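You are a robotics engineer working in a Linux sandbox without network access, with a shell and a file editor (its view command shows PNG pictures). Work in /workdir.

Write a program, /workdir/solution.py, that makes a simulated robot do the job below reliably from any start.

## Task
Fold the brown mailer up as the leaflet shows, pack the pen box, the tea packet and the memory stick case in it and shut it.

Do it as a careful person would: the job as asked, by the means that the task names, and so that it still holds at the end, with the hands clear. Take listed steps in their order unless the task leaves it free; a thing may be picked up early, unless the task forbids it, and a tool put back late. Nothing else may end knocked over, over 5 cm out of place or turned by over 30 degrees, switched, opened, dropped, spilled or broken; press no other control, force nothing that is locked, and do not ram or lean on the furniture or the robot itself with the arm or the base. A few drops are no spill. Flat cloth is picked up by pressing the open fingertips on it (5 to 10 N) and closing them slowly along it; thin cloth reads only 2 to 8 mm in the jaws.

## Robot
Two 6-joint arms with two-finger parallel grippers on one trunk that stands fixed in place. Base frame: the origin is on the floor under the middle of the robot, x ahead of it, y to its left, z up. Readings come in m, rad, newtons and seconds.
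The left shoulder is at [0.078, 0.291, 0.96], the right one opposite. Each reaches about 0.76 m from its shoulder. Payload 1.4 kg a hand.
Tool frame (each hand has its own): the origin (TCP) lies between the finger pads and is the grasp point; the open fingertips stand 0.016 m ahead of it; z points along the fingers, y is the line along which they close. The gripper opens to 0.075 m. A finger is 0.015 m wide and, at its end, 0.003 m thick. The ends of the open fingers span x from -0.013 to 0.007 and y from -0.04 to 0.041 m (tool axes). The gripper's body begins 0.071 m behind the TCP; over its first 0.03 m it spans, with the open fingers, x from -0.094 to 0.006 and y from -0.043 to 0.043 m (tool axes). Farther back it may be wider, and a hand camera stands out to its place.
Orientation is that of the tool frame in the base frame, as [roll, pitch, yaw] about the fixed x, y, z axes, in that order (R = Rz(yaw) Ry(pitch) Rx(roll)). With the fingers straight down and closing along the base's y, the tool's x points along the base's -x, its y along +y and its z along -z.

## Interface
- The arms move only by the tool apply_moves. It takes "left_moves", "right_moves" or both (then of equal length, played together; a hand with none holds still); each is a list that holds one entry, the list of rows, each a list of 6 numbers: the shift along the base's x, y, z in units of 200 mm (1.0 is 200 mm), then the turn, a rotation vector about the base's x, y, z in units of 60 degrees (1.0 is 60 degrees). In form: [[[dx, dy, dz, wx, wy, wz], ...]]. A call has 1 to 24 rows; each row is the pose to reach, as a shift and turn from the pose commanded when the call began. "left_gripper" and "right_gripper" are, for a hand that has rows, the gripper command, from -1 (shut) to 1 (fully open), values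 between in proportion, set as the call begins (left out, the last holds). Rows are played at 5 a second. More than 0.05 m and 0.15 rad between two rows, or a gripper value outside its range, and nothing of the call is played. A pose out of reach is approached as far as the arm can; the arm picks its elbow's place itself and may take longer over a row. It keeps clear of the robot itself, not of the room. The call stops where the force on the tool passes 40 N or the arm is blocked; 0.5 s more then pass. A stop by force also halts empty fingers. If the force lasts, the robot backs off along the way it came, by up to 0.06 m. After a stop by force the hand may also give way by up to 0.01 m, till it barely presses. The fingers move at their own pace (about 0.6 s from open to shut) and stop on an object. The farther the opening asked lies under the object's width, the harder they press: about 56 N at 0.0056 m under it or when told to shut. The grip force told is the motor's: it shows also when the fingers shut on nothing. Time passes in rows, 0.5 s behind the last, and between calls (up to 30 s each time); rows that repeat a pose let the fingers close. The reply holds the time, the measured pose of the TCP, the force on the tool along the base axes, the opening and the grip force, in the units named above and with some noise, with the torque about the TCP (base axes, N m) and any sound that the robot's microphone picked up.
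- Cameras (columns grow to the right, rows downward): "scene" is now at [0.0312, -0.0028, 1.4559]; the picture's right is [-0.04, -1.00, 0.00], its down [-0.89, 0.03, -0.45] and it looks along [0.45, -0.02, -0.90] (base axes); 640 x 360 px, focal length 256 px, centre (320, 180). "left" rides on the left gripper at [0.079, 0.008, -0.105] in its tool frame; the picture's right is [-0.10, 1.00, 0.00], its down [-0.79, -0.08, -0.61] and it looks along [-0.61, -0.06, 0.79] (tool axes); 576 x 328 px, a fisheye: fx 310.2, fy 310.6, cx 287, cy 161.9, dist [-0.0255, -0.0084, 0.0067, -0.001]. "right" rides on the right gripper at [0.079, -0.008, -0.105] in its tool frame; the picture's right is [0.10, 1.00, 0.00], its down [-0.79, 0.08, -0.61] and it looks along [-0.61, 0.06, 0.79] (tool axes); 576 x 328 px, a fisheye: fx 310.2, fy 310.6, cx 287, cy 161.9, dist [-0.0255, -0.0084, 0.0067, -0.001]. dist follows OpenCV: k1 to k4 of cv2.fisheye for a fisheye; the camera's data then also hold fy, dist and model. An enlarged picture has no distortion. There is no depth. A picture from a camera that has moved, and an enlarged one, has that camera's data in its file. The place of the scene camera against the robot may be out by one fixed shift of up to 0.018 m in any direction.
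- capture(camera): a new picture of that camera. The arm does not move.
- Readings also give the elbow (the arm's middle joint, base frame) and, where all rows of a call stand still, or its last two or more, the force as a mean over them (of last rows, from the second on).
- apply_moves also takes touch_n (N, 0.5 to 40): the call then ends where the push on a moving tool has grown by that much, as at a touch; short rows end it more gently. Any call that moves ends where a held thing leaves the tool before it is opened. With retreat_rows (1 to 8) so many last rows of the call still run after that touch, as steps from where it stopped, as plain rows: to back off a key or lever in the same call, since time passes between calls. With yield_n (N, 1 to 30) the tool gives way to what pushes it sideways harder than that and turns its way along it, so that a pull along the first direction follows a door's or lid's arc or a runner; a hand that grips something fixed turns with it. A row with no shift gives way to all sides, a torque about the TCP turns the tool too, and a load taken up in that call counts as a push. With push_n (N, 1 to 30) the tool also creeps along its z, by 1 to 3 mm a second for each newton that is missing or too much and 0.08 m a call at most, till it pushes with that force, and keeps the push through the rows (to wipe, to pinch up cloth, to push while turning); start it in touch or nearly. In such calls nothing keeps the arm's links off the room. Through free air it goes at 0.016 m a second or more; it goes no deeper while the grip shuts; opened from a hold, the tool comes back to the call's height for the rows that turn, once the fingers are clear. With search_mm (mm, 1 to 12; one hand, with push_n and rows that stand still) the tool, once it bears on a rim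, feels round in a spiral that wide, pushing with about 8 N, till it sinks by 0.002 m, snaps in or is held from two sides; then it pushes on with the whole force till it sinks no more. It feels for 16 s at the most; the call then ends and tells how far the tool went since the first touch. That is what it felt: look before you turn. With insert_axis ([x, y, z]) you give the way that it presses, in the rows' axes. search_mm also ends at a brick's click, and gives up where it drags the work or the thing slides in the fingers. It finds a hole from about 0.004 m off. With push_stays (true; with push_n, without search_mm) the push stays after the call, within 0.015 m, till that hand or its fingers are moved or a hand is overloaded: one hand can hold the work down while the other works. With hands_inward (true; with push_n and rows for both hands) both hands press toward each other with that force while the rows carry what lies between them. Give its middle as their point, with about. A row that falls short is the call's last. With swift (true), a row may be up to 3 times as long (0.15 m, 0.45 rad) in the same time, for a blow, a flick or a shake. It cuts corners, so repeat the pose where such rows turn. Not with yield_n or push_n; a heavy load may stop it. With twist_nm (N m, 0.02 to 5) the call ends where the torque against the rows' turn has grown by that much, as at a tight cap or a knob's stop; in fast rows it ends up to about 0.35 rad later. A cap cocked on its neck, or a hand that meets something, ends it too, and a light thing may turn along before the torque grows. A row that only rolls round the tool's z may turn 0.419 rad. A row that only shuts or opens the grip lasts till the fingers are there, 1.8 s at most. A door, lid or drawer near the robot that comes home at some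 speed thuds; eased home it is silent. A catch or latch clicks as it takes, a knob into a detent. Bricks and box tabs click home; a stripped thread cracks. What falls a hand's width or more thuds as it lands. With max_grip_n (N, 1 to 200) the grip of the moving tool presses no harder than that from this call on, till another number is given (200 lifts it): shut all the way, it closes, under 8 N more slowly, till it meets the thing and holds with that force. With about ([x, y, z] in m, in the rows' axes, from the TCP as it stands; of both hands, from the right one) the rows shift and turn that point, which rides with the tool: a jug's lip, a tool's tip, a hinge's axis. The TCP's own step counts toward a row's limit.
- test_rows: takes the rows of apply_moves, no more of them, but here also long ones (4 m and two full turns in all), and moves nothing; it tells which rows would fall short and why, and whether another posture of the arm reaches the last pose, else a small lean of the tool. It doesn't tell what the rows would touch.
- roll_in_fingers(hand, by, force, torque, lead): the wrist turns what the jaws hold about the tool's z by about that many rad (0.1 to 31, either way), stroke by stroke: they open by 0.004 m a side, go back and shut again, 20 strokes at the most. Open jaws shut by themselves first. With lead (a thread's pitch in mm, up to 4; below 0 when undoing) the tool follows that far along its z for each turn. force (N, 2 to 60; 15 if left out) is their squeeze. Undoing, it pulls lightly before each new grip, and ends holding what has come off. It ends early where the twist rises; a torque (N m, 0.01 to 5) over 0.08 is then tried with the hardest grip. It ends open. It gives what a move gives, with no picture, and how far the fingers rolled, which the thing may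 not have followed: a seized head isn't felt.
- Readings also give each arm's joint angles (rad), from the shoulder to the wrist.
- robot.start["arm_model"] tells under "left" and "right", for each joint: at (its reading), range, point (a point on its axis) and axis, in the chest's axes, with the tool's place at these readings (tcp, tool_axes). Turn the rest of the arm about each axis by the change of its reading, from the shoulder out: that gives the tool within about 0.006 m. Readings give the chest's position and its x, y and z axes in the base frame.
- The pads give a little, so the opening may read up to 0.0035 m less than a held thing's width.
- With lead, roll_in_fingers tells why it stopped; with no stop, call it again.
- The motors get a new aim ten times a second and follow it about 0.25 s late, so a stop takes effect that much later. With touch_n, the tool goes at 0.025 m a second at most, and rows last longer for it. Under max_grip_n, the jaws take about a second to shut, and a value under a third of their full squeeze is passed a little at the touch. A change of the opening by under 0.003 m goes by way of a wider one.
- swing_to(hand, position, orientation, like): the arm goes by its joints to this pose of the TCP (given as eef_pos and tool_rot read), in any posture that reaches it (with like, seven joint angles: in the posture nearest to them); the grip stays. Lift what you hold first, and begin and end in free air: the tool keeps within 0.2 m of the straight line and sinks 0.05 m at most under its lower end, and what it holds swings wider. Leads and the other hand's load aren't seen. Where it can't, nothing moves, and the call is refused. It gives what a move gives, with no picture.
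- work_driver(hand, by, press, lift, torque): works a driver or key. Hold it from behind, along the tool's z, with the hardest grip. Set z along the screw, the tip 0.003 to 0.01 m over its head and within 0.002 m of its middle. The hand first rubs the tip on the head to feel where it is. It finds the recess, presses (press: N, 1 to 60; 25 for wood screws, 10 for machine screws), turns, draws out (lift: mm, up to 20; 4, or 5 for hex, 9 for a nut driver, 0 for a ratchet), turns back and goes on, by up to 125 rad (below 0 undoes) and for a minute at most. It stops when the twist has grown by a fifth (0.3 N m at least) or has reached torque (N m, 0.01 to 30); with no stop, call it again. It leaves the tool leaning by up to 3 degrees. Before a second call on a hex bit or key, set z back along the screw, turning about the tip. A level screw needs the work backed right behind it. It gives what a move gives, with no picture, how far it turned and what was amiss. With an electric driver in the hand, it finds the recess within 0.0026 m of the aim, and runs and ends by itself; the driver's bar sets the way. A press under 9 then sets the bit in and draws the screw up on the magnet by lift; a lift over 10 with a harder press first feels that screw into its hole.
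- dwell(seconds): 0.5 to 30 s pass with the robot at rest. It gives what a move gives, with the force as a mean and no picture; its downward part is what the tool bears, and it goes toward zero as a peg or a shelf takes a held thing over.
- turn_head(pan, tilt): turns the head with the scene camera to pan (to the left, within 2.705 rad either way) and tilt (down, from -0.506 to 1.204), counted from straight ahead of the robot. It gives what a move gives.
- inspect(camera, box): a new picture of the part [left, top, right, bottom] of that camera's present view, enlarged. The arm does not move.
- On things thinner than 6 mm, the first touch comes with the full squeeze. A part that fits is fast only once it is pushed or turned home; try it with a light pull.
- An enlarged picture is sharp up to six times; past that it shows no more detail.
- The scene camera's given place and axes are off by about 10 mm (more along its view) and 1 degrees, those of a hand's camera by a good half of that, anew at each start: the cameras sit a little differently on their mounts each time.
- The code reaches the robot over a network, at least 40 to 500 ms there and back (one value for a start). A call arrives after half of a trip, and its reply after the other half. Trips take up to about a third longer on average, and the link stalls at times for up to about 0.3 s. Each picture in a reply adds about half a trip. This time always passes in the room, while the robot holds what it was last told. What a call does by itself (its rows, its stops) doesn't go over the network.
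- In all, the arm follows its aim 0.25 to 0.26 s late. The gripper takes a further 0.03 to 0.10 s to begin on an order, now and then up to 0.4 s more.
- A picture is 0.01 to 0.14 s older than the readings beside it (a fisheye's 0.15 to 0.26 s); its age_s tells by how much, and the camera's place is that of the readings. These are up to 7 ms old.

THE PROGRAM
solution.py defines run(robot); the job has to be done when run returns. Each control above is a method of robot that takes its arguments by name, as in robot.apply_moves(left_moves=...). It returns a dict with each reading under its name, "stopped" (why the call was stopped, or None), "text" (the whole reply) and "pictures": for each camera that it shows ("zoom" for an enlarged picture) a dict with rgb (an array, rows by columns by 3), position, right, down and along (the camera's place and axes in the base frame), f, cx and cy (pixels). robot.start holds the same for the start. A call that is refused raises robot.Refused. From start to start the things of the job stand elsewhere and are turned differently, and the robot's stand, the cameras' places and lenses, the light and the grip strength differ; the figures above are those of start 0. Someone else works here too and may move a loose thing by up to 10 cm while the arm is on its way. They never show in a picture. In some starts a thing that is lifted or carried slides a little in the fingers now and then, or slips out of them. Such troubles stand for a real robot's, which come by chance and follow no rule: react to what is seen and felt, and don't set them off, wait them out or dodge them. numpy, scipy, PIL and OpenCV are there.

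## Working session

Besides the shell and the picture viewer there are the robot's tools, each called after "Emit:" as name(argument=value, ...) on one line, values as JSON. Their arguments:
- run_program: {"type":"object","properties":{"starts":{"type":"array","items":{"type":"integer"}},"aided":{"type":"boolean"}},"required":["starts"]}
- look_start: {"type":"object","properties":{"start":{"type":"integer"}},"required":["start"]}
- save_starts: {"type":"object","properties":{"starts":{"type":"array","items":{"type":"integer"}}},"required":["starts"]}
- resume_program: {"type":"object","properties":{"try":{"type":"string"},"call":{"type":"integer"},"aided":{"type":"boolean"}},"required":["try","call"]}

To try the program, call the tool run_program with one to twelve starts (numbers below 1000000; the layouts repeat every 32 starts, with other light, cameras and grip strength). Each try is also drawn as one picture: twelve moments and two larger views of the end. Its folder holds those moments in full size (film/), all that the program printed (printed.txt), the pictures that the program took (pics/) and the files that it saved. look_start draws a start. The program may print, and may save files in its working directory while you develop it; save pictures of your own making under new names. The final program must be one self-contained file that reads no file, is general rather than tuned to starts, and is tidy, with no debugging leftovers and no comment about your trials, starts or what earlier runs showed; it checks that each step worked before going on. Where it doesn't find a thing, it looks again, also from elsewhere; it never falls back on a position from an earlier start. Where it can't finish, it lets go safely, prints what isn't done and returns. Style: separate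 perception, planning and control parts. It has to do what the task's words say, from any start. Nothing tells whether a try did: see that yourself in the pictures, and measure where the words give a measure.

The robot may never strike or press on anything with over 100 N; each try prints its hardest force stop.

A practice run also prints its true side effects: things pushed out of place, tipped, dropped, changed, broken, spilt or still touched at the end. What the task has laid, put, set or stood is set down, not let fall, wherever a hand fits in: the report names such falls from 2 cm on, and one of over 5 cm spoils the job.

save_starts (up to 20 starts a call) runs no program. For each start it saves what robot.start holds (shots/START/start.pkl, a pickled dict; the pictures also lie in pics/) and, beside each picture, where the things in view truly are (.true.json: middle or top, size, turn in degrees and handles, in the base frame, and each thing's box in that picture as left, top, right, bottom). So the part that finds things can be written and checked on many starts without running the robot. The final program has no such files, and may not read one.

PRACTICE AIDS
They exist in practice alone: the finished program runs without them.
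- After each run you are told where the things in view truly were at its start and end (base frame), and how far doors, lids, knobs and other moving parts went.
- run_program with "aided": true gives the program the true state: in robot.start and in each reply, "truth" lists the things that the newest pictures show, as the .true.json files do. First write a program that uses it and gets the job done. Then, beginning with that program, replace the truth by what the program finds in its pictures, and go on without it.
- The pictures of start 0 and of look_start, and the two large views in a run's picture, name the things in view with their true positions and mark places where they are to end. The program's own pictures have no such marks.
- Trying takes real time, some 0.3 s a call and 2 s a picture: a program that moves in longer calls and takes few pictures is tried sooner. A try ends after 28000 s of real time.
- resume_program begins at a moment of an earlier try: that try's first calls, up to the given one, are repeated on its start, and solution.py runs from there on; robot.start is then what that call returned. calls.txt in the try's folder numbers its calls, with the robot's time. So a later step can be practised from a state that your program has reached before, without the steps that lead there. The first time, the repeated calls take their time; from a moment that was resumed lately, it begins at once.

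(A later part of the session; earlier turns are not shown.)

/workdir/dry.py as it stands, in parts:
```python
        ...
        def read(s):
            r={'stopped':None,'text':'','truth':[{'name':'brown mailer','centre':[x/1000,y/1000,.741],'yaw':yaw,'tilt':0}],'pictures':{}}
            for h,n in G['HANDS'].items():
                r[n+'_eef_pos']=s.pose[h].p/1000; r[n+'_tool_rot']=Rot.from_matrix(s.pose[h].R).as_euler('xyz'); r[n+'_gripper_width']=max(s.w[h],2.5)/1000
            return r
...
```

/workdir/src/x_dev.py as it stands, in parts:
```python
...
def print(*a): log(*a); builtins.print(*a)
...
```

Emit:
run_program(starts=[11,13,14,15,16,17,18,19], aided=true)

```text
start 11: the program ran to its end; ended at 454 s after 218 calls; force stops 0; side effects: none; picture: runs/083_start11/film.png
truly, at the start (base frame, m): brown mailer middle [0.36, 0.206, 0.741], turned -107.0 degrees; pen box middle [0.327, -0.261, 0.748], turned -61.0 degrees; brown mailer inside top [0.364, 0.205, 0.743], turned -107.0 degrees; tea packet middle [0.444, -0.232, 0.748], turned 101.0 degrees; memory stick case middle [0.566, -0.162, 0.748], turned -119.0 degrees; brown mailer right front ear middle [0.241, 0.121, 0.741], turned to -0.0 degrees (shut 90.0, open 0.0); brown mailer right outer wall middle [0.321, 0.08, 0.741], turned to -0.0 degrees (shut 90.0, open 0.0); brown mailer right wall top middle [0.31, 0.043, 0.741], turned to 0.0 degrees (shut 90.0, open 0.0); brown mailer right inner wall middle [0.298, 0.007, 0.741], turned to 0.0 degrees (shut 90.0, open 0.0); brown mailer front wall middle [0.275, 0.232, 0.741], turned to -0.0 degrees (shut 90.0, open 0.0); brown mailer right back ear middle [0.41, 0.069, 0.741], turned to 0.0 degrees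 (shut 90.0, open 0.0); brown mailer back wall middle [0.445, 0.179, 0.741], turned to -0.0 degrees (shut 90.0, open 0.0); brown mailer left front ear middle [0.31, 0.343, 0.741], turned to -0.0 degrees (shut 90.0, open 0.0); brown mailer right lid wing middle [0.496, 0.048, 0.741], turned to 0.0 degrees (shut 90.0, open 0.0); brown mailer left outer wall middle [0.399, 0.331, 0.741], turned to -0.0 degrees (shut 90.0, open 0.0); brown mailer lid middle [0.529, 0.154, 0.741], turned to -0.0 degrees (shut 90.0, open 0.0)
truly, at the end (base frame, m): brown mailer middle [0.398, 0.051, 0.742], turned -86.0 degrees; pen box middle [0.327, -0.261, 0.748], turned -61.0 degrees; brown mailer inside top [0.402, 0.051, 0.743], turned -86.0 degrees; tea packet middle [0.474, -0.314, 0.766], turned 92.0 degrees; memory stick case middle [0.544, -0.174, 0.748], turned -118.0 degrees; brown mailer left inner wall middle [0.382, 0.259, 0.742], turned to 0.1 degrees (shut 90.0, open 0.0); brown mailer left wall top middle [0.385, 0.221, 0.742], turned to 0.2 degrees (shut 90.0, open 0.0); brown mailer left front ear middle [0.321, 0.157, 0.775], turned to -36.7 degrees (shut 90.0, open 0.0); brown mailer left outer wall middle [0.388, 0.182, 0.742], turned to 0.1 degrees (shut 90.0, open 0.0); brown mailer right inner wall middle [0.413, -0.157, 0.742], turned to 0.1 degrees (shut 90.0, open 0.0); brown mailer left back ear middle [0.479, 0.152, 0.765], turned to 85.9 degrees (shut 90.0, open 0.0); red t-shirt middle [0.48, 0.678, 0.77]; brown mailer right wall top middle [0.411, -0.119, 0.742], turned to 0.7 degrees (shut 90.0, open 0.0); brown mailer right front ear middle [0.354, -0.069, 0.776], turned to 4.6 degrees (shut 90.0, open 0.0); brown mailer front wall middle [0.343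, 0.047, 0.777], turned to 88.9 degrees (shut 90.0, open 0.0); brown mailer right outer wall middle [0.408, -0.08, 0.742], turned to -0.0 degrees (shut 90.0, open 0.0)
truly, parts that move: brown mailer right front ear turns from 90 (shut) to 0 (open) degrees: -0 at the start, -75.5 to 29.4 on the way, 4.6 at the end; brown mailer right outer wall turns from 90 (shut) to 0 (open) degrees: -0 at the start, -0.2 to 3.6 on the way, -0 at the end; brown mailer right wall top turns from 90 (shut) to 0 (open) degrees: 0 at the start, -0.2 to 0.7 on the way, 0.7 at the end; brown mailer right inner wall turns from 90 (shut) to 0 (open) degrees: 0 at the start, 0 to 0.2 on the way, 0.1 at the end; brown mailer front wall turns from 90 (shut) to 0 (open) degrees: -0 at the start, -0 to 160.7 on the way, 88.9 at the end; brown mailer right back ear turns from 90 (shut) to 0 (open) degrees: 0 at the start, 0 to 172 on the way, 94.4 at the end; brown mailer back wall turns from 90 (shut) to 0 (open) degrees: -0 at the start, -0.1 to 14.4 on the way, -0 at the end; brown mailer left front ear turns from 90 (shut) to 0 (open) degrees: -0 at the start, -75.5 to 0.1 on the way, -36.7 at the end
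Stopped: folding the right front ear: it did not hold. Not done: fold front ears, crease right side, fold right side, fold left side, pack, bend tuck, bend wings, shut

start 13: the program ran to its end; ended at 894 s after 349 calls; force stops 0; side effects: none; picture: runs/083_start13/film.png
truly, at the start (base frame, m): brown mailer middle [0.454, 0.19, 0.741], turned -101.0 degrees; pen box middle [0.366, -0.122, 0.748], turned 83.0 degrees; brown mailer inside top [0.458, 0.19, 0.743], turned -101.0 degrees; tea packet middle [0.55, -0.224, 0.748], turned -93.0 degrees; memory stick case middle [0.456, -0.21, 0.748], turned 141.0 degrees; brown mailer right front ear middle [0.345, 0.094, 0.741], turned to -0.0 degrees (shut 90.0, open 0.0); brown mailer front wall middle [0.366, 0.208, 0.741], turned to 0.0 degrees (shut 90.0, open 0.0); brown mailer right outer wall middle [0.428, 0.062, 0.741], turned to -0.0 degrees (shut 90.0, open 0.0); brown mailer right wall top middle [0.42, 0.023, 0.741], turned to 0.0 degrees (shut 90.0, open 0.0); brown mailer right inner wall middle [0.413, -0.014, 0.741], turned to 0.0 degrees (shut 90.0, open 0.0); brown mailer left front ear middle [0.39, 0.322, 0.741], turned to -0.0 degrees (shut 90.0, open 0.0); brown mailer right back ear middle [0.517, 0.059, 0.741], turned to 0.0 degrees (shut 90.0, open 0.0); brown mailer back wall middle [0.542, 0.173, 0.741], turned to -0.0 degrees (shut 90.0, open 0.0); brown mailer left outer wall middle [0.48, 0.319, 0.741], turned to -0.0 degrees (shut 90.0, open 0.0); brown mailer left wall top middle [0.487, 0.358, 0.741], turned to 0.0 degrees (shut 90.0, open 0.0); brown mailer left back ear middle [0.563, 0.287, 0.741], turned to 0.0 degrees (shut 90.0, open 0.0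)
truly, at the end (base frame, m): brown mailer middle [0.45, 0.032, 0.741], turned -96.0 degrees; pen box middle [0.442, 0.04, 0.751], turned 82.0 degrees; brown mailer inside top [0.454, 0.031, 0.743], turned -96.0 degrees; tea packet middle [0.44, 0.039, 0.767], turned -101.0 degrees; memory stick case middle [0.496, 0.035, 0.763], turned -96.0 degrees; brown mailer left front ear middle [0.43, 0.127, 0.775], turned to 89.5 degrees (shut 90.0, open 0.0); brown mailer left wall top middle [0.46, 0.124, 0.813], turned to 85.2 degrees (shut 90.0, open 0.0); brown mailer left outer wall middle [0.46, 0.127, 0.777], turned to 89.6 degrees (shut 90.0, open 0.0); brown mailer left inner wall middle [0.459, 0.12, 0.778], turned to 94.2 degrees (shut 90.0, open 0.0); brown mailer left lid wing middle [0.469, 0.115, 0.786], turned to 89.1 degrees (shut 90.0, open 0.0); red t-shirt middle [0.53, 0.678, 0.77]; brown mailer left back ear middle [0.494, 0.121, 0.778], turned to 89.4 degrees (shut 90.0, open 0.0); brown mailer right wall top middle [0.441, -0.06, 0.813], turned to 88.5 degrees (shut 90.0, open 0.0); brown mailer right front ear middle [0.412, -0.057, 0.775], turned to 89.5 degrees (shut 90.0, open 0.0); brown mailer front wall middle [0.397, 0.037, 0.777], turned to 91.0 degrees (shut 90.0, open 0.0); brown mailer tuck flap middle [0.404, 0.037, 0.78], turned to 82.5 degrees (shut 90.0, open 0.0)
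truly, parts that move: brown mailer right front ear turns from 90 (shut) to 0 (open) degrees: -0 at the start, -50 to 172 on the way, 89.5 at the end; brown mailer front wall turns from 90 (shut) to 0 (open) degrees: 0 at the start, -0.1 to 152.8 on the way, 91 at the end; brown mailer right outer wall turns from 90 (shut) to 0 (open) degrees: -0 at the start, -0 to 90.5 on the way, 89.6 at the end; brown mailer right wall top turns from 90 (shut) to 0 (open) degrees: 0 at the start, -0.2 to 98.6 on the way, 88.5 at the end; brown mailer right inner wall turns from 90 (shut) to 0 (open) degrees: 0 at the start, 0 to 106.7 on the way, 90.9 at the end; brown mailer left front ear turns from 90 (shut) to 0 (open) degrees: -0 at the start, -50 to 172 on the way, 89.5 at the end; brown mailer right back ear turns from 90 (shut) to 0 (open) degrees: 0 at the start, 0 to 167.7 on the way, 89.7 at the end; brown mailer back wall turns from 90 (shut) to 0 (open) degrees: -0 at the start, -0.1 to 88.4 on the way, 83.4 at the end

start 14: the program did not end by itself; ended at 35995 s after 35038 calls; force stops 0; side effects: none; picture: runs/083_start14/film.png
truly, at the start (base frame, m): brown mailer middle [0.357, 0.192, 0.741], turned -106.0 degrees; pen box middle [0.276, -0.158, 0.748], turned -95.0 degrees; brown mailer inside top [0.361, 0.191, 0.743], turned -106.0 degrees; tea packet middle [0.38, -0.15, 0.748], turned -90.0 degrees; memory stick case middle [0.477, -0.321, 0.748], turned 30.0 degrees; brown mailer right outer wall middle [0.321, 0.066, 0.741], turned to -0.0 degrees (shut 90.0, open 0.0); brown mailer right front ear middle [0.241, 0.104, 0.741], turned to -0.0 degrees (shut 90.0, open 0.0); brown mailer right wall top middle [0.311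, 0.028, 0.741], turned to 0.0 degrees (shut 90.0, open 0.0); brown mailer front wall middle [0.271, 0.217, 0.741], turned to 0.0 degrees (shut 90.0, open 0.0); brown mailer right back ear middle [0.41, 0.056, 0.741], turned to 0.0 degrees (shut 90.0, open 0.0); brown mailer right inner wall middle [0.3, -0.008, 0.741], turned to 0.0 degrees (shut 90.0, open 0.0); brown mailer back wall middle [0.443, 0.168, 0.741], turned to -0.0 degrees (shut 90.0, open 0.0); brown mailer right lid wing middle [0.497, 0.038, 0.741], turned to 0.0 degrees (shut 90.0, open 0.0); brown mailer left front ear middle [0.304, 0.328, 0.741], turned to -0.0 degrees (shut 90.0, open 0.0); brown mailer lid middle [0.528, 0.144, 0.741], turned to -0.0 degrees (shut 90.0, open 0.0); brown mailer left outer wall middle [0.393, 0.319, 0.741], turned to -0.0 degrees (shut 90.0, open 0.0)
truly, at the end (base frame, m): brown mailer middle [0.386, 0.03, 0.741], turned -91.0 degrees; pen box middle [0.256, -0.157, 0.748], turned -62.0 degrees; brown mailer inside top [0.39, 0.03, 0.743], turned -91.0 degrees; tea packet middle [0.484, -0.204, 0.748], turned -89.0 degrees; memory stick case middle [0.477, -0.321, 0.748], turned 30.0 degrees; brown mailer right front ear middle [0.355, -0.062, 0.775], turned to 89.5 degrees (shut 90.0, open 0.0); brown mailer right outer wall middle [0.384, -0.066, 0.777], turned to 89.6 degrees (shut 90.0, open 0.0); brown mailer right wall top middle [0.384, -0.063, 0.813], turned to 89.3 degrees (shut 90.0, open 0.0); brown mailer right inner wall middle [0.384, -0.059, 0.778], turned to 90.1 degrees (shut 90.0, open 0.0); brown mailer right back ear middle [0.418, -0.063, 0.778], turned to 89.6 degrees (shut 90.0, open 0.0); brown mailer front wall middle [0.332, 0.031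, 0.777], turned to 91.1 degrees (shut 90.0, open 0.0); brown mailer right lid wing middle [0.451, -0.082, 0.864], turned to 1.1 degrees (shut 90.0, open 0.0); brown mailer back wall middle [0.444, 0.029, 0.777], turned to 83.6 degrees (shut 90.0, open 0.0); brown mailer lid middle [0.454, 0.029, 0.864], turned to -0.0 degrees (shut 90.0, open 0.0); brown mailer left front ear middle [0.358, 0.123, 0.775], turned to 89.8 degrees (shut 90.0, open 0.0); brown mailer left inner wall middle [0.387, 0.118, 0.778], turned to 91.6 degrees (shut 90.0, open 0.0)
truly, parts that move: brown mailer right outer wall turns from 90 (shut) to 0 (open) degrees: -0 at the start, -0 to 90.5 on the way, 89.6 at the end; brown mailer right front ear turns from 90 (shut) to 0 (open) degrees: -0 at the start, -70.4 to 172 on the way, 89.5 at the end; brown mailer right wall top turns from 90 (shut) to 0 (open) degrees: 0 at the start, -0.2 to 98.7 on the way, 89.3 at the end; brown mailer front wall turns from 90 (shut) to 0 (open) degrees: 0 at the start, 0 to 159.1 on the way, 91.1 at the end; brown mailer right back ear turns from 90 (shut) to 0 (open) degrees: 0 at the start, 0 to 171.3 on the way, 89.6 at the end; brown mailer right inner wall turns from 90 (shut) to 0 (open) degrees: 0 at the start, 0 to 110 on the way, 90.1 at the end; brown mailer back wall turns from 90 (shut) to 0 (open) degrees: -0 at the start, -0.1 to 88 on the way, 83.6 at the end; brown mailer right lid wing turns from 90 (shut) to 0 (open) degrees: 0 at the start, 0 to 1.2 on the way, 1.1 at the end

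start 15: the program ran to its end; ended at 780 s after 350 calls; force stops 0; side effects: none; picture: runs/083_start15/film.png
truly, at the start (base frame, m): brown mailer middle [0.383, 0.211, 0.741], turned -114.0 degrees; pen box middle [0.346, -0.274, 0.748], turned -23.0 degrees; brown mailer inside top [0.387, 0.209, 0.743], turned -114.0 degrees; tea packet middle [0.478, -0.213, 0.748], turned -81.0 degrees; memory stick case middle [0.626, -0.227, 0.748], turned -60.0 degrees; brown mailer right front ear middle [0.255, 0.141, 0.741], turned to -0.0 degrees (shut 90.0, open 0.0); brown mailer right outer wall middle [0.33, 0.091, 0.741], turned to -0.0 degrees (shut 90.0, open 0.0); brown mailer right wall top middle [0.314, 0.055, 0.741], turned to 0.0 degrees (shut 90.0, open 0.0); brown mailer front wall middle [0.302, 0.247, 0.741], turned to 0.0 degrees (shut 90.0, open 0.0); brown mailer right inner wall middle [0.298, 0.02, 0.741], turned to 0.0 degrees (shut 90.0, open 0.0); brown mailer right back ear middle [0.416, 0.069, 0.741], turned to 0.0 degrees (shut 90.0, open 0.0); brown mailer back wall middle [0.465, 0.174, 0.741], turned to -0.0 degrees (shut 90.0, open 0.0); brown mailer left front ear middle [0.35, 0.353, 0.741], turned to -0.0 degrees (shut 90.0, open 0.0); brown mailer right lid wing middle [0.5, 0.037, 0.741], turned to 0.0 degrees (shut 90.0, open 0.0); brown mailer left outer wall middle [0.437, 0.331, 0.741], turned to -0.0 degrees (shut 90.0, open 0.0); brown mailer lid middle [0.545, 0.138, 0.741], turned to -0.0 degrees (shut 90.0, open 0.0)
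truly, at the end (base frame, m): brown mailer middle [0.441, 0.034, 0.741], turned -91.0 degrees; pen box middle [0.428, 0.042, 0.751], turned 90.0 degrees; brown mailer inside top [0.445, 0.034, 0.743], turned -91.0 degrees; tea packet middle [0.469, 0.025, 0.767], turned -91.0 degrees; memory stick case middle [0.474, 0.028, 0.751], turned -91.0 degrees; brown mailer left front ear middle [0.412, 0.127, 0.776], turned to 89.5 degrees (shut 90.0, open 0.0); brown mailer left wall top middle [0.442, 0.126, 0.813], turned to 87.0 degrees (shut 90.0, open 0.0); red t-shirt middle [0.48, 0.678, 0.77]; brown mailer left outer wall middle [0.442, 0.13, 0.777], turned to 89.6 degrees (shut 90.0, open 0.0); brown mailer left inner wall middle [0.442, 0.123, 0.778], turned to 92.4 degrees (shut 90.0, open 0.0); brown mailer left lid wing middle [0.452, 0.118, 0.786], turned to 89.1 degrees (shut 90.0, open 0.0); brown mailer left back ear middle [0.476, 0.126, 0.778], turned to 89.6 degrees (shut 90.0, open 0.0); brown mailer right wall top middle [0.439, -0.059, 0.813], turned to 88.0 degrees (shut 90.0, open 0.0); brown mailer right front ear middle [0.409, -0.058, 0.776], turned to 89.5 degrees (shut 90.0, open 0.0); brown mailer right outer wall middle [0.439, -0.062, 0.777], turned to 89.6 degrees (shut 90.0, open 0.0); brown mailer right inner wall middle [0.44, -0.055, 0.778], turned to 91.5 degrees (shut 90.0, open 0.0)
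truly, parts that move: brown mailer right front ear turns from 90 (shut) to 0 (open) degrees: -0 at the start, -25.9 to 172 on the way, 89.5 at the end; brown mailer right outer wall turns from 90 (shut) to 0 (open) degrees: -0 at the start, -0 to 90.8 on the way, 89.6 at the end; brown mailer right wall top turns from 90 (shut) to 0 (open) degrees: 0 at the start, -0.2 to 93.3 on the way, 88 at the end; brown mailer front wall turns from 90 (shut) to 0 (open) degrees: 0 at the start, 0 to 146.1 on the way, 89.3 at the end; brown mailer right inner wall turns from 90 (shut) to 0 (open) degrees: 0 at the start, 0 to 110.5 on the way, 91.5 at the end; brown mailer right back ear turns from 90 (shut) to 0 (open) degrees: 0 at the start, 0 to 172 on the way, 89.6 at the end; brown mailer back wall turns from 90 (shut) to 0 (open) degrees: -0 at the start, -3.5 to 86.3 on the way, 83.4 at the end; brown mailer left front ear turns from 90 (shut) to 0 (open) degrees: -0 at the start, -25.9 to 172 on the way, 89.5 at the end

start 16: the program ran to its end; ended at 744 s after 322 calls; force stops 0; side effects: none; picture: runs/083_start16/film.png
truly, at the start (base frame, m): brown mailer middle [0.324, 0.142, 0.741], turned -108.0 degrees; pen box middle [0.316, -0.372, 0.748], turned -28.0 degrees; brown mailer inside top [0.328, 0.141, 0.743], turned -108.0 degrees; tea packet middle [0.38, -0.2, 0.748], turned -90.0 degrees; memory stick case middle [0.478, -0.239, 0.748], turned -85.0 degrees; brown mailer right front ear middle [0.204, 0.06, 0.741], turned to -0.0 degrees (shut 90.0, open 0.0); brown mailer right outer wall middle [0.283, 0.018, 0.741], turned to -0.0 degrees (shut 90.0, open 0.0); brown mailer front wall middle [0.24, 0.17, 0.741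], turned to 0.0 degrees (shut 90.0, open 0.0); brown mailer right wall top middle [0.271, -0.019, 0.741], turned to 0.0 degrees (shut 90.0, open 0.0); brown mailer right back ear middle [0.371, 0.004, 0.741], turned to 0.0 degrees (shut 90.0, open 0.0); brown mailer right inner wall middle [0.259, -0.056, 0.741], turned to 0.0 degrees (shut 90.0, open 0.0); brown mailer back wall middle [0.41, 0.114, 0.741], turned to -0.0 degrees (shut 90.0, open 0.0); brown mailer left front ear middle [0.277, 0.281, 0.741], turned to -0.0 degrees (shut 90.0, open 0.0); brown mailer left outer wall middle [0.366, 0.267, 0.741], turned to -0.0 degrees (shut 90.0, open 0.0); brown mailer right lid wing middle [0.458, -0.018, 0.741], turned to 0.0 degrees (shut 90.0, open 0.0); brown mailer lid middle [0.493, 0.087, 0.741], turned to -0.0 degrees (shut 90.0, open 0.0)
truly, at the end (base frame, m): brown mailer middle [0.44, 0.038, 0.741], turned -83.0 degrees; pen box middle [0.431, 0.042, 0.751], turned 97.0 degrees; brown mailer inside top [0.444, 0.038, 0.743], turned -83.0 degrees; tea packet middle [0.429, 0.03, 0.767], turned -83.0 degrees; memory stick case middle [0.473, 0.037, 0.751], turned -83.0 degrees; red t-shirt middle [0.43, 0.628, 0.77]; brown mailer left wall top middle [0.429, 0.13, 0.813], turned to 89.5 degrees (shut 90.0, open 0.0); brown mailer left front ear middle [0.4, 0.126, 0.775], turned to 89.5 degrees (shut 90.0, open 0.0); brown mailer left outer wall middle [0.429, 0.133, 0.777], turned to 89.6 degrees (shut 90.0, open 0.0); brown mailer left inner wall middle [0.43, 0.126, 0.778], turned to 90.0 degrees (shut 90.0, open 0.0); brown mailer left lid wing middle [0.441, 0.123, 0.784], turned to 89.2 degrees (shut 90.0, open 0.0); brown mailer left back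 ear middle [0.463, 0.134, 0.778], turned to 89.5 degrees (shut 90.0, open 0.0); brown mailer right front ear middle [0.422, -0.058, 0.775], turned to 89.5 degrees (shut 90.0, open 0.0); brown mailer right wall top middle [0.451, -0.054, 0.812], turned to 91.2 degrees (shut 90.0, open 0.0); brown mailer right outer wall middle [0.452, -0.057, 0.777], turned to 89.6 degrees (shut 90.0, open 0.0); brown mailer front wall middle [0.387, 0.032, 0.777], turned to 90.8 degrees (shut 90.0, open 0.0)
truly, parts that move: brown mailer right front ear turns from 90 (shut) to 0 (open) degrees: -0 at the start, -69.4 to 172 on the way, 89.5 at the end; brown mailer right outer wall turns from 90 (shut) to 0 (open) degrees: -0 at the start, -0 to 90.5 on the way, 89.6 at the end; brown mailer front wall turns from 90 (shut) to 0 (open) degrees: 0 at the start, 0 to 158.7 on the way, 90.8 at the end; brown mailer right wall top turns from 90 (shut) to 0 (open) degrees: 0 at the start, -0.2 to 98.8 on the way, 91.2 at the end; brown mailer right back ear turns from 90 (shut) to 0 (open) degrees: 0 at the start, 0 to 172 on the way, 89.5 at the end; brown mailer right inner wall turns from 90 (shut) to 0 (open) degrees: 0 at the start, 0 to 110.7 on the way, 88.2 at the end; brown mailer back wall turns from 90 (shut) to 0 (open) degrees: -0 at the start, -0.1 to 88 on the way, 84 at the end; brown mailer left front ear turns from 90 (shut) to 0 (open) degrees: -0 at the start, -69.4 to 172 on the way, 89.5 at the end

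start 17: the program ran to its end; ended at 668 s after 316 calls; force stops 0; side effects: none; picture: runs/083_start17/film.png
truly, at the start (base frame, m): brown mailer middle [0.393, 0.07, 0.741], turned -55.0 degrees; pen box middle [0.313, -0.274, 0.748], turned -86.0 degrees; brown mailer inside top [0.396, 0.073, 0.743], turned -55.0 degrees; tea packet middle [0.429, -0.319, 0.748], turned -123.0 degrees; memory stick case middle [0.543, -0.34, 0.748], turned 87.0 degrees; brown mailer front wall middle [0.32, 0.019, 0.741], turned to 0.0 degrees (shut 90.0, open 0.0); brown mailer left front ear middle [0.254, 0.114, 0.741], turned to -0.0 degrees (shut 90.0, open 0.0); brown mailer right front ear middle [0.389, -0.076, 0.741], turned to -0.0 degrees (shut 90.0, open 0.0); brown mailer left outer wall middle [0.317, 0.177, 0.741], turned to -0.0 degrees (shut 90.0, open 0.0); brown mailer left wall top middle [0.294, 0.209, 0.741], turned to -0.0 degrees (shut 90.0, open 0.0); brown mailer right outer wall middle [0.469, -0.037, 0.741], turned to -0.0 degrees (shut 90.0, open 0.0); brown mailer back wall middle [0.466, 0.122, 0.741], turned to -0.0 degrees (shut 90.0, open 0.0); brown mailer left inner wall middle [0.272, 0.24, 0.741], turned to 0.0 degrees (shut 90.0, open 0.0); brown mailer right inner wall middle [0.514, -0.1, 0.741], turned to 0.0 degrees (shut 90.0, open 0.0); brown mailer right wall top middle [0.492, -0.069, 0.741], turned to 0.0 degrees (shut 90.0, open 0.0); brown mailer left back ear middle [0.397, 0.216, 0.741], turned to 0.0 degrees (shut 90.0, open 0.0)
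truly, at the end (base frame, m): brown mailer middle [0.45, 0.036, 0.741], turned -90.0 degrees; pen box middle [0.445, 0.038, 0.751], turned -89.0 degrees; brown mailer inside top [0.454, 0.036, 0.743], turned -90.0 degrees; tea packet middle [0.445, 0.038, 0.767], turned -91.0 degrees; memory stick case middle [0.495, 0.036, 0.763], turned 90.0 degrees; red t-shirt middle [0.48, 0.578, 0.77]; brown mailer left front ear middle [0.42, 0.129, 0.776], turned to 89.5 degrees (shut 90.0, open 0.0); brown mailer left wall top middle [0.45, 0.129, 0.813], turned to 86.7 degrees (shut 90.0, open 0.0); brown mailer left outer wall middle [0.45, 0.132, 0.777], turned to 89.6 degrees (shut 90.0, open 0.0); brown mailer left inner wall middle [0.45, 0.125, 0.778], turned to 92.8 degrees (shut 90.0, open 0.0); brown mailer left lid wing middle [0.461, 0.121, 0.785], turned to 89.1 degrees (shut 90.0, open 0.0); brown mailer left back ear middle [0.484, 0.129, 0.778], turned to 89.5 degrees (shut 90.0, open 0.0); brown mailer right front ear middle [0.419, -0.056, 0.776], turned to 89.5 degrees (shut 90.0, open 0.0); brown mailer right wall top middle [0.45, -0.057, 0.813], turned to 88.2 degrees (shut 90.0, open 0.0); brown mailer right outer wall middle [0.45, -0.06, 0.777], turned to 89.6 degrees (shut 90.0, open 0.0); brown mailer front wall middle [0.396, 0.036, 0.777], turned to 89.3 degrees (shut 90.0, open 0.0)
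truly, parts that move: brown mailer front wall turns from 90 (shut) to 0 (open) degrees: 0 at the start, 0 to 153.2 on the way, 89.3 at the end; brown mailer left front ear turns from 90 (shut) to 0 (open) degrees: -0 at the start, -51.4 to 172 on the way, 89.5 at the end; brown mailer right front ear turns from 90 (shut) to 0 (open) degrees: -0 at the start, -51.4 to 172 on the way, 89.5 at the end; brown mailer left outer wall turns from 90 (shut) to 0 (open) degrees: -0 at the start, -0 to 90.5 on the way, 89.6 at the end; brown mailer left wall top turns from 90 (shut) to 0 (open) degrees: -0 at the start, -0 to 89.5 on the way, 86.7 at the end; brown mailer right outer wall turns from 90 (shut) to 0 (open) degrees: -0 at the start, -0 to 90.5 on the way, 89.6 at the end; brown mailer back wall turns from 90 (shut) to 0 (open) degrees: -0 at the start, -0.1 to 88.8 on the way, 83.4 at the end; brown mailer left inner wall turns from 90 (shut) to 0 (open) degrees: 0 at the start, -0.1 to 111.2 on the way, 92.8 at the end

start 18: the program ran to its end; ended at 734 s after 352 calls; force stops 0; side effects: none; picture: runs/083_start18/film.png
truly, at the start (base frame, m): brown mailer middle [0.387, 0.229, 0.741], turned -67.0 degrees; pen box middle [0.324, -0.305, 0.748], turned -155.0 degrees; brown mailer inside top [0.391, 0.231, 0.743], turned -67.0 degrees; tea packet middle [0.38, -0.15, 0.748], turned -90.0 degrees; memory stick case middle [0.499, -0.176, 0.748], turned -102.0 degrees; brown mailer front wall middle [0.305, 0.194, 0.741], turned to 0.0 degrees (shut 90.0, open 0.0); brown mailer right front ear middle [0.352, 0.087, 0.741], turned to -0.0 degrees (shut 90.0, open 0.0); brown mailer right outer wall middle [0.439, 0.108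, 0.741], turned to -0.0 degrees (shut 90.0, open 0.0); brown mailer right wall top middle [0.455, 0.073, 0.741], turned to 0.0 degrees (shut 90.0, open 0.0); brown mailer back wall middle [0.469, 0.265, 0.741], turned to -0.0 degrees (shut 90.0, open 0.0); brown mailer right back ear middle [0.514, 0.157, 0.741], turned to 0.0 degrees (shut 90.0, open 0.0); brown mailer left front ear middle [0.26, 0.301, 0.741], turned to -0.0 degrees (shut 90.0, open 0.0); brown mailer left outer wall middle [0.335, 0.35, 0.741], turned to -0.0 degrees (shut 90.0, open 0.0); brown mailer right inner wall middle [0.47, 0.038, 0.741], turned to 0.0 degrees (shut 90.0, open 0.0); brown mailer left back ear middle [0.421, 0.371, 0.741], turned to 0.0 degrees (shut 90.0, open 0.0); brown mailer left wall top middle [0.319, 0.385, 0.741], turned to 0.0 degrees (shut 90.0, open 0.0)
truly, at the end (base frame, m): brown mailer middle [0.435, 0.032, 0.741], turned -91.0 degrees; pen box middle [0.43, 0.035, 0.751], turned -88.0 degrees; brown mailer inside top [0.439, 0.032, 0.743], turned -91.0 degrees; tea packet middle [0.426, 0.036, 0.767], turned -91.0 degrees; memory stick case middle [0.471, 0.033, 0.764], turned -91.0 degrees; red t-shirt middle [0.43, 0.678, 0.77]; brown mailer left front ear middle [0.407, 0.126, 0.776], turned to 89.5 degrees (shut 90.0, open 0.0); brown mailer left wall top middle [0.437, 0.125, 0.813], turned to 83.4 degrees (shut 90.0, open 0.0); brown mailer left outer wall middle [0.437, 0.128, 0.777], turned to 89.6 degrees (shut 90.0, open 0.0); brown mailer left inner wall middle [0.437, 0.121, 0.778], turned to 95.9 degrees (shut 90.0, open 0.0); brown mailer left lid wing middle [0.448, 0.117, 0.786], turned to 89.1 degrees (shut 90.0, open 0.0); brown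 mailer left back ear middle [0.471, 0.124, 0.778], turned to 89.8 degrees (shut 90.0, open 0.0); brown mailer right wall top middle [0.433, -0.06, 0.813], turned to 82.1 degrees (shut 90.0, open 0.0); brown mailer right front ear middle [0.403, -0.06, 0.776], turned to 89.5 degrees (shut 90.0, open 0.0); brown mailer right outer wall middle [0.433, -0.064, 0.777], turned to 89.6 degrees (shut 90.0, open 0.0); brown mailer front wall middle [0.381, 0.034, 0.777], turned to 89.4 degrees (shut 90.0, open 0.0)
truly, parts that move: brown mailer front wall turns from 90 (shut) to 0 (open) degrees: 0 at the start, 0 to 155.2 on the way, 89.4 at the end; brown mailer right front ear turns from 90 (shut) to 0 (open) degrees: -0 at the start, -58 to 172 on the way, 89.5 at the end; brown mailer right outer wall turns from 90 (shut) to 0 (open) degrees: -0 at the start, -0 to 90.5 on the way, 89.6 at the end; brown mailer right wall top turns from 90 (shut) to 0 (open) degrees: 0 at the start, -0.2 to 98.6 on the way, 82.1 at the end; brown mailer back wall turns from 90 (shut) to 0 (open) degrees: -0 at the start, -0.1 to 88.4 on the way, 82.7 at the end; brown mailer right back ear turns from 90 (shut) to 0 (open) degrees: 0 at the start, 0 to 172 on the way, 89.7 at the end; brown mailer left front ear turns from 90 (shut) to 0 (open) degrees: -0 at the start, -58 to 172 on the way, 89.5 at the end; brown mailer left outer wall turns from 90 (shut) to 0 (open) degrees: -0 at the start, -0 to 90.5 on the way, 89.6 at the end

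start 19: the program ran to its end; ended at 320 s after 142 calls; force stops 3, the hardest at 40 N; side effects: none; picture: runs/083_start19/film.png
truly, at the start (base frame, m): brown mailer middle [0.366, 0.151, 0.741], turned -89.0 degrees; pen box middle [0.415, -0.329, 0.748], turned 0.0 degrees; brown mailer inside top [0.37, 0.151, 0.743], turned -89.0 degrees; tea packet middle [0.43, -0.2, 0.748], turned -90.0 degrees; memory stick case middle [0.564, -0.228, 0.748], turned -103.0 degrees; brown mailer right front ear middle [0.279, 0.033, 0.741], turned to -0.0 degrees (shut 90.0, open 0.0); brown mailer front wall middle [0.277, 0.15, 0.741], turned to -0.0 degrees (shut 90.0, open 0.0); brown mailer right outer wall middle [0.367, 0.019, 0.741], turned to -0.0 degrees (shut 90.0, open 0.0); brown mailer right wall top middle [0.367, -0.02, 0.741], turned to 0.0 degrees (shut 90.0, open 0.0); brown mailer right inner wall middle [0.368, -0.058, 0.741], turned to 0.0 degrees (shut 90.0, open 0.0); brown mailer right back ear middle [0.455, 0.035, 0.741], turned to 0.0 degrees (shut 90.0, open 0.0); brown mailer left front ear middle [0.277, 0.266, 0.741], turned to -0.0 degrees (shut 90.0, open 0.0); brown mailer back wall middle [0.456, 0.151, 0.741], turned to -0.0 degrees (shut 90.0, open 0.0); brown mailer left outer wall middle [0.365, 0.282, 0.741], turned to -0.0 degrees (shut 90.0, open 0.0); brown mailer right lid wing middle [0.544, 0.041, 0.741], turned to 0.0 degrees (shut 90.0, open 0.0); brown mailer left wall top middle [0.364, 0.321, 0.741], turned to 0.0 degrees (shut 90.0, open 0.0)
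truly, at the end (base frame, m): brown mailer middle [0.447, 0.015, 0.741], turned -78.0 degrees; pen box middle [0.415, -0.329, 0.748], turned 0.0 degrees; brown mailer inside top [0.451, 0.016, 0.743], turned -78.0 degrees; tea packet middle [0.292, -0.244, 0.748], turned -87.0 degrees; memory stick case middle [0.564, -0.228, 0.748], turned -103.0 degrees; brown mailer left inner wall middle [0.405, 0.219, 0.742], turned to -0.1 degrees (shut 90.0, open 0.0); red t-shirt middle [0.48, 0.628, 0.77]; brown mailer left wall top middle [0.413, 0.182, 0.742], turned to 0.1 degrees (shut 90.0, open 0.0); brown mailer left front ear middle [0.364, 0.117, 0.775], turned to -1.1 degrees (shut 90.0, open 0.0); brown mailer right inner wall middle [0.489, -0.189, 0.742], turned to 0.1 degrees (shut 90.0, open 0.0); brown mailer right front ear middle [0.41, -0.111, 0.775], turned to -1.1 degrees (shut 90.0, open 0.0); brown mailer left outer wall middle [0.421, 0.144, 0.742], turned to 0.0 degrees (shut 90.0, open 0.0); brown mailer right wall top middle [0.481, -0.152, 0.742], turned to -0.2 degrees (shut 90.0, open 0.0); brown mailer right outer wall middle [0.473, -0.114, 0.742], turned to 0.1 degrees (shut 90.0, open 0.0); brown mailer left back ear middle [0.514, 0.125, 0.765], turned to 85.2 degrees (shut 90.0, open 0.0)
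truly, parts that move: brown mailer right front ear turns from 90 (shut) to 0 (open) degrees: -0 at the start, -3.1 to 0.3 on the way, -1.1 at the end; brown mailer front wall turns from 90 (shut) to 0 (open) degrees: -0 at the start, -0 to 136.4 on the way, 78.5 at the end; brown mailer right outer wall turns from 90 (shut) to 0 (open) degrees: -0 at the start, -0 to 1.2 on the way, 0.1 at the end; brown mailer right wall top turns from 90 (shut) to 0 (open) degrees: 0 at the start, -0.3 to 0 on the way, -0.2 at the end; brown mailer right inner wall turns from 90 (shut) to 0 (open) degrees: 0 at the start, 0 to 0.3 on the way, 0.1 at the end; brown mailer right back ear turns from 90 (shut) to 0 (open) degrees: 0 at the start, 0 to 172 on the way, 94.9 at the end; brown mailer left front ear turns from 90 (shut) to 0 (open) degrees: -0 at the start, -3.1 to 0.1 on the way, -1.1 at the end; brown mailer back wall turns from 90 (shut) to 0 (open) degrees: -0 at the start, -8.4 to 0.1 on the way, -0 at the end
Stopped: folding the front wall: it did not hold. Not done: fold front wall, fold front ears, crease right side, fold right side, fold left side, pack, bend tuck, bend wings, shut
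```

```bash
cd /workdir; grep -n "while " src/[a-w]_*.py; head -c 6000 runs/083_start14/log.txt | python3 -c "
import sys
L=sys.stdin.read().split('\n'); print('\n'.join(l[:170] for l in L[-34:-22]))"; grep -n -m1 -A14 "== pack" runs/083_start14/moves.txt | cut -c1-200; tail -4 runs/083_start14/moves.txt | cut -c1-200
```

```text
src/b_arm.py:74:    """The command that makes the soft arm rest at this pose while its tip exerts this force."""
src/b_arm.py:144:        while any(rows.values()):
src/m_steps.py:51:    while arms.opening(RIGHT) > 20 and arms.force(RIGHT)[2] > -2.5 and arms.command[RIGHT].of(TIP)[2] > TABLE - 25:
src/m_steps.py:234:    """Sweeps a front ear round to the inside while the other hand holds the front wall."""
src/m_steps.py:331:    The tabs only go home while front and back wall are nearly upright, or their ears prop the wall's top up.
src/n_end.py:47:    """Pinches the tuck flap and tips it forward while the other hand holds the lid by a wing."""
src/n_end.py:112:    while the second hand backs the box up."""
src/p_job.py:106:    """Rolls a side wall in while the other hand holds the mailer, and checks that it is locked."""
  !! 250 straddle:6 right hand out of reach: row 1 (row 1: the arm would meet the robot's body; short by 0.007 m and 0.0 rad)
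  !! 251 straddle:6 right hand out of reach: row 1 (row 1: the arm would meet the robot's body; short by 0.007 m and 0.0 rad)
  !! 252 straddle:6 right hand out of reach: row 1 (row 1: the arm would meet the robot's body; short by 0.007 m and 0.0 rad)
  !! 253 straddle:6 right hand out of reach: row 1 (row 1: the arm would meet the robot's body; short by 0.007 m and 0.0 rad)
  !! 254 straddle:6 right hand out of reach: row 1 (row 1: the arm would meet the robot's body; short by 0.007 m and 0.0 rad)
  !! 255 straddle:6 right hand out of reach: row 1 (row 1: the arm would meet the robot's body; short by 0.007 m and 0.0 rad)
  !! 256 straddle:6 right hand out of reach: row 1 (row 1: the arm would meet the robot's body; short by 0.007 m and 0.0 rad)
  !! 257 straddle:6 right hand out of reach: row 1 (row 1: the arm would meet the robot's body; short by 0.007 m and 0.0 rad)
  !! 258 straddle:6 right hand out of reach: row 1 (row 1: the arm would meet the robot's body; short by 0.007 m and 0.0 rad)
  !! 259 straddle:6 right hand out of reach: row 1 (row 1: the arm would meet the robot's body; short by 0.007 m and 0.0 rad)
  !! 260 straddle:6 right hand out of reach: row 1 (row 1: the arm would meet the robot's body; short by 0.007 m and 0.0 rad)
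  !! 261 straddle:6 right hand out of reach: row 1 (row 1: the arm would meet the robot's body; short by 0.007 m and 0.0 rad)
250:== pack 242
251-243 things p@256,-157 e-4,2,0 t@484,-204 e-6,3,-1 m@477,-321 e-3,0,2
252-244 take:8 r[ 189 -123   49] F[-0.4 -0.5 -0.1] w72.1 R2  @386,30,-91
253-245 things p none
254-  !! 246 straddle:6 right hand out of reach: row 2 (row 2: the arm would meet the robot's body; short by 0.005 m and 0.0 rad)
255-  !! 247 straddle:6 right hand out of reach: row 1 (row 1: the arm would meet the robot's body; short by 0.007 m and 0.0 rad)
256-  !! 248 straddle:6 right hand out of reach: row 1 (row 1: the arm would meet the robot's body; short by 0.007 m and 0.0 rad)
257-  !! 249 straddle:6 right hand out of reach: row 1 (row 1: the arm would meet the robot's body; short by 0.007 m and 0.0 rad)
258-  !! 250 straddle:6 right hand out of reach: row 1 (row 1: the arm would meet the robot's body; short by 0.007 m and 0.0 rad)
259-  !! 251 straddle:6 right hand out of reach: row 1 (row 1: the arm would meet the robot's body; short by 0.007 m and 0.0 rad)
260-  !! 252 straddle:6 right hand out of reach: row 1 (row 1: the arm would meet the robot's body; short by 0.007 m and 0.0 rad)
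261-  !! 253 straddle:6 right hand out of reach: row 1 (row 1: the arm would meet the robot's body; short by 0.007 m and 0.0 rad)
262-  !! 254 straddle:6 right hand out of reach: row 1 (row 1: the arm would meet the robot's body; short by 0.007 m and 0.0 rad)
263-  !! 255 straddle:6 right hand out of reach: row 1 (row 1: the arm would meet the robot's body; short by 0.007 m and 0.0 rad)
264-  !! 256 straddle:6 right hand out of reach: row 1 (row 1: the arm would meet the robot's body; short by 0.007 m and 0.0 rad)
  !! 35035 straddle:6 right hand out of reach: row 1 (row 1: the arm would meet the robot's body; short by 0.007 m and 0.0 rad)
  !! 35036 straddle:6 right hand out of reach: row 1 (row 1: the arm would meet the robot's body; short by 0.006 m and 0.0 rad)
  !! 35037 straddle:6 right hand out of reach: row 1 (row 1: the arm would meet the robot's body; short by 0.006 m and 0.0 rad)
  !! 35038 straddle:6 right hand out of reach: row 1 (row 1: the arm would meet the robot's body; short by 0.007 m and 0.0 rad)
```

```bash
cd /workdir; for s in 11 13 15 16 17 18 19; do echo "## $s"; python3 dev/terse.py runs/083_start$s/log.txt | grep -v "things p@" | cut -c1-420 | head -24; done
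```

```text
## 11
M[-6.7 17.1] [0. 0.]
[sur:11] t?
t?
t?
46 things m@566,-162 e-10,15,-3
t?
t?
t?
  HITCH 84 the tea packet slipped out
[mroo:89] M[-3.6 2.3] [ 0.3 -6. ] [pbla:109] Rbe102 Lbe94/95 [fbear:143] FW17/18 FW89/89 [ffwal:172] Rfe4/5 Rfe3/5 Rfe4/5
Stopped: folding the right front ear: it did not hold. Not done: fold front ears, crease right side, fold right side, fold left side, pack, bend tuck,
END Rfe=5 Row=-0 Rwt=1 Riw=0 FW=89 Rbe=94 BW=-0 Lfe=-37 Rw=0 Low=0 lid=0 Lwt=0 Liw=0 Lbe=86 Lw=0 tuck=-0 p[306 -93 8] t[369 50 26] m[235 130 8]
## 13
M[-2.2 -1. ] [0. 0.] [sur:11] p? [mroo:34] M[-2.1 -2. ] [-0.3 -3. ] [pbla:60] Rbe100 Lbe91/92 [fbear:94] FW23/22 FW89/88 [ffwal:123] Rfe100/96 Lfe96/96 [ffear:151] Row48/46 [crsid:167] BW87/87 BW87/87 click*2 Row89 BW83 [frsid:215] Low48 click*2 Low89/90 BW83 [flsid:249] p? off2/-0 m? [pac:293] lid-1 tuck50 [btuc:316] lid36 tuck50/49 Lw86/87 Rw90 [bwin:327] lid55 tuck67/99 lid56 tuck67/82 [shu:349]
END FW=91 BW=83 Rw=89 lid=97 Lw=89 tuck=82 p[-7 -9 11] t[ -6 -11 27] m[-8 45 23]
## 15
M[-12.1 11.5] [0. 0.]
[sur:11] t?
[mroo:22] M[-7.3 5.5] [ 4.4 -6. ] [pbla:42] Rbe101 Lbe92/93 [fbear:74] FW25/27 (88 q0.97 e-7,5  @400,32,-91 T1) FW85/84 [ffwal:103] Rfe101/96 Lfe99/95 [ffear:131] Row51/46 [crsid:147] BW84/84 BW84/84 click*2 Row89/90 BW82 [frsid:195] Low47 click*2 Low89/90 BW82 [flsid:230] p? off-14/-14 t? m? [pac:274] lid2 tuck47 [btuc:288] lid25 tuck46/46 Lw80/80 Rw40/38 lid24/22 tuck46/46 Lw58/58 Rw39/38 lid38 tuck49/44 Lw85/87 Rw
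END FW=89 BW=83 Rw=89 lid=96 Lw=89 tuck=83 p[ -8 -13 11] t[ 9 28 27] m[ 5 33 11]
## 16
M[-8. 12.4] [0. 0.]
[sur:11] t?
[mroo:22] M[-4.6 2.8] [ 1.4 -6. ] [pbla:42] Rbe101 Lbe93/94 [fbear:75] FW23/24 FW90/90 [ffwal:104] Rfe99/95 Lfe101/95 [ffear:132] Row49/46 [crsid:148] BW87/87 BW87/87 click*2 Row89 BW84 [frsid:196] Low49 click*2 Low89/90 BW84 [flsid:230] off-6/-7 t? [pac:274] lid1 tuck48 [btuc:288] lid34 tuck47/45 Lw89/86 Rw89 [bwin:299] lid55 tuck49/98 lid56 tuck51 [shu:322]
END FW=91 BW=84 Rw=89 lid=98 Lw=89 tuck=80 p[-5 -8 11] t[ 7 -12 27] m[ 5 33 11]
## 17
M[-3.9 7.1] [0. 0.]
[sur:11] [mroo:11] M[-3.8 2.4] [ 1.4 -5.3] [pbla:37] Rbe103 Lbe90/91 [fbear:71] FW22/24 FW87/87 [ffwal:100] Rfe101/96 Lfe94/95 [ffear:128] Row47/45 [crsid:144] BW86/86 BW86/86 click*2 Row89 BW83 [frsid:192] Low46 click*2 Low89/90 BW83 [flsid:226] p? off12/11
244 things t@429,-319 e-13,7,1
[pac:269] lid1 tuck48 [btuc:283] lid36 tuck48/46 Lw88/87 Rw86 [bwin:294] lid58 tuck62/95 lid58 tuck67 [shu:316]
END FW=89 BW=83 Lw=89 lid=97 tuck=82 Rw=89 p[-2 -5 11] t[-2 -5 27] m[ 0 45 23]
## 18
M[-6.6 3. ] [0. 0.] [sur:11] t?
25 things m@469,-186 e17,10,-2
[mroo:38] M[-3. -0.5] [ 1.9 -5.3] [pbla:64] Rbe101 Lbe94/95 [fbear:97] FW22/23 (111 q0.98 e-2,-1  @389,40,-89 T1) FW88/88 [ffwal:126] Rfe100/94 Lfe93/95 [ffear:154] Row49/45 [crsid:170] BW86/86 BW86/86 click*2 Row89 BW82 [frsid:218] Low47 click*2 Low89/90 BW83 [flsid:253] off4/1 t? [pac:296] lid0 tuck49 [btuc:310] lid36 tuck46/44 Lw89/87 Rw89 [bwin:330] lid56 tuck67/95 lid57 tuck61 [shu:352]
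END FW=89 BW=83 Lw=89 lid=97 Rw=89 tuck=82 p[-3 -5 11] t[-4 -9 27] m[-2 36 24]
## 19
M[-13.6 15.9] [0. 0.]
[sur:11] t?
[mroo:23] M[-8.9 7.4] [ 4.3 -4.8] [pbla:43] Rbe101 Lbe93/94 [fbear:76] FW26 (90 q0.96 e-10,7  @412,9,-86)
  !! 98 raise_front_wall:16 stopped in row 7 (left hand): the force on the tool passed its limit at 40 N ; the c
  !! 101 raise_front_wall:17 stopped in row 7 (left hand): the force on the tool passed its limit at 40 N ; the 
FW68 (107 q0.88 e-10,7  @442,14,-80) FW67 (121 q0.88 e-10,7  @442,14,-80)
  !! 132 raise_front_wall:17 stopped in row 7 (left hand): the force on the tool passed its limit at 40 N ; the 
FW67
Stopped: folding the front wall: it did not hold. Not done: fold front wall, fold front ears, crease right side, fold right side, fold left side, pack
END Rfe=-1 FW=78 Row=0 Rwt=-0 Riw=0 Rbe=95 Lfe=-1 BW=-0 Low=0 Rw=0 Lwt=0 Liw=-0 Lbe=85 Lw=0 lid=0 p[ 330 -103 8] t[ 221 -205 8] m[262 64 8]
```

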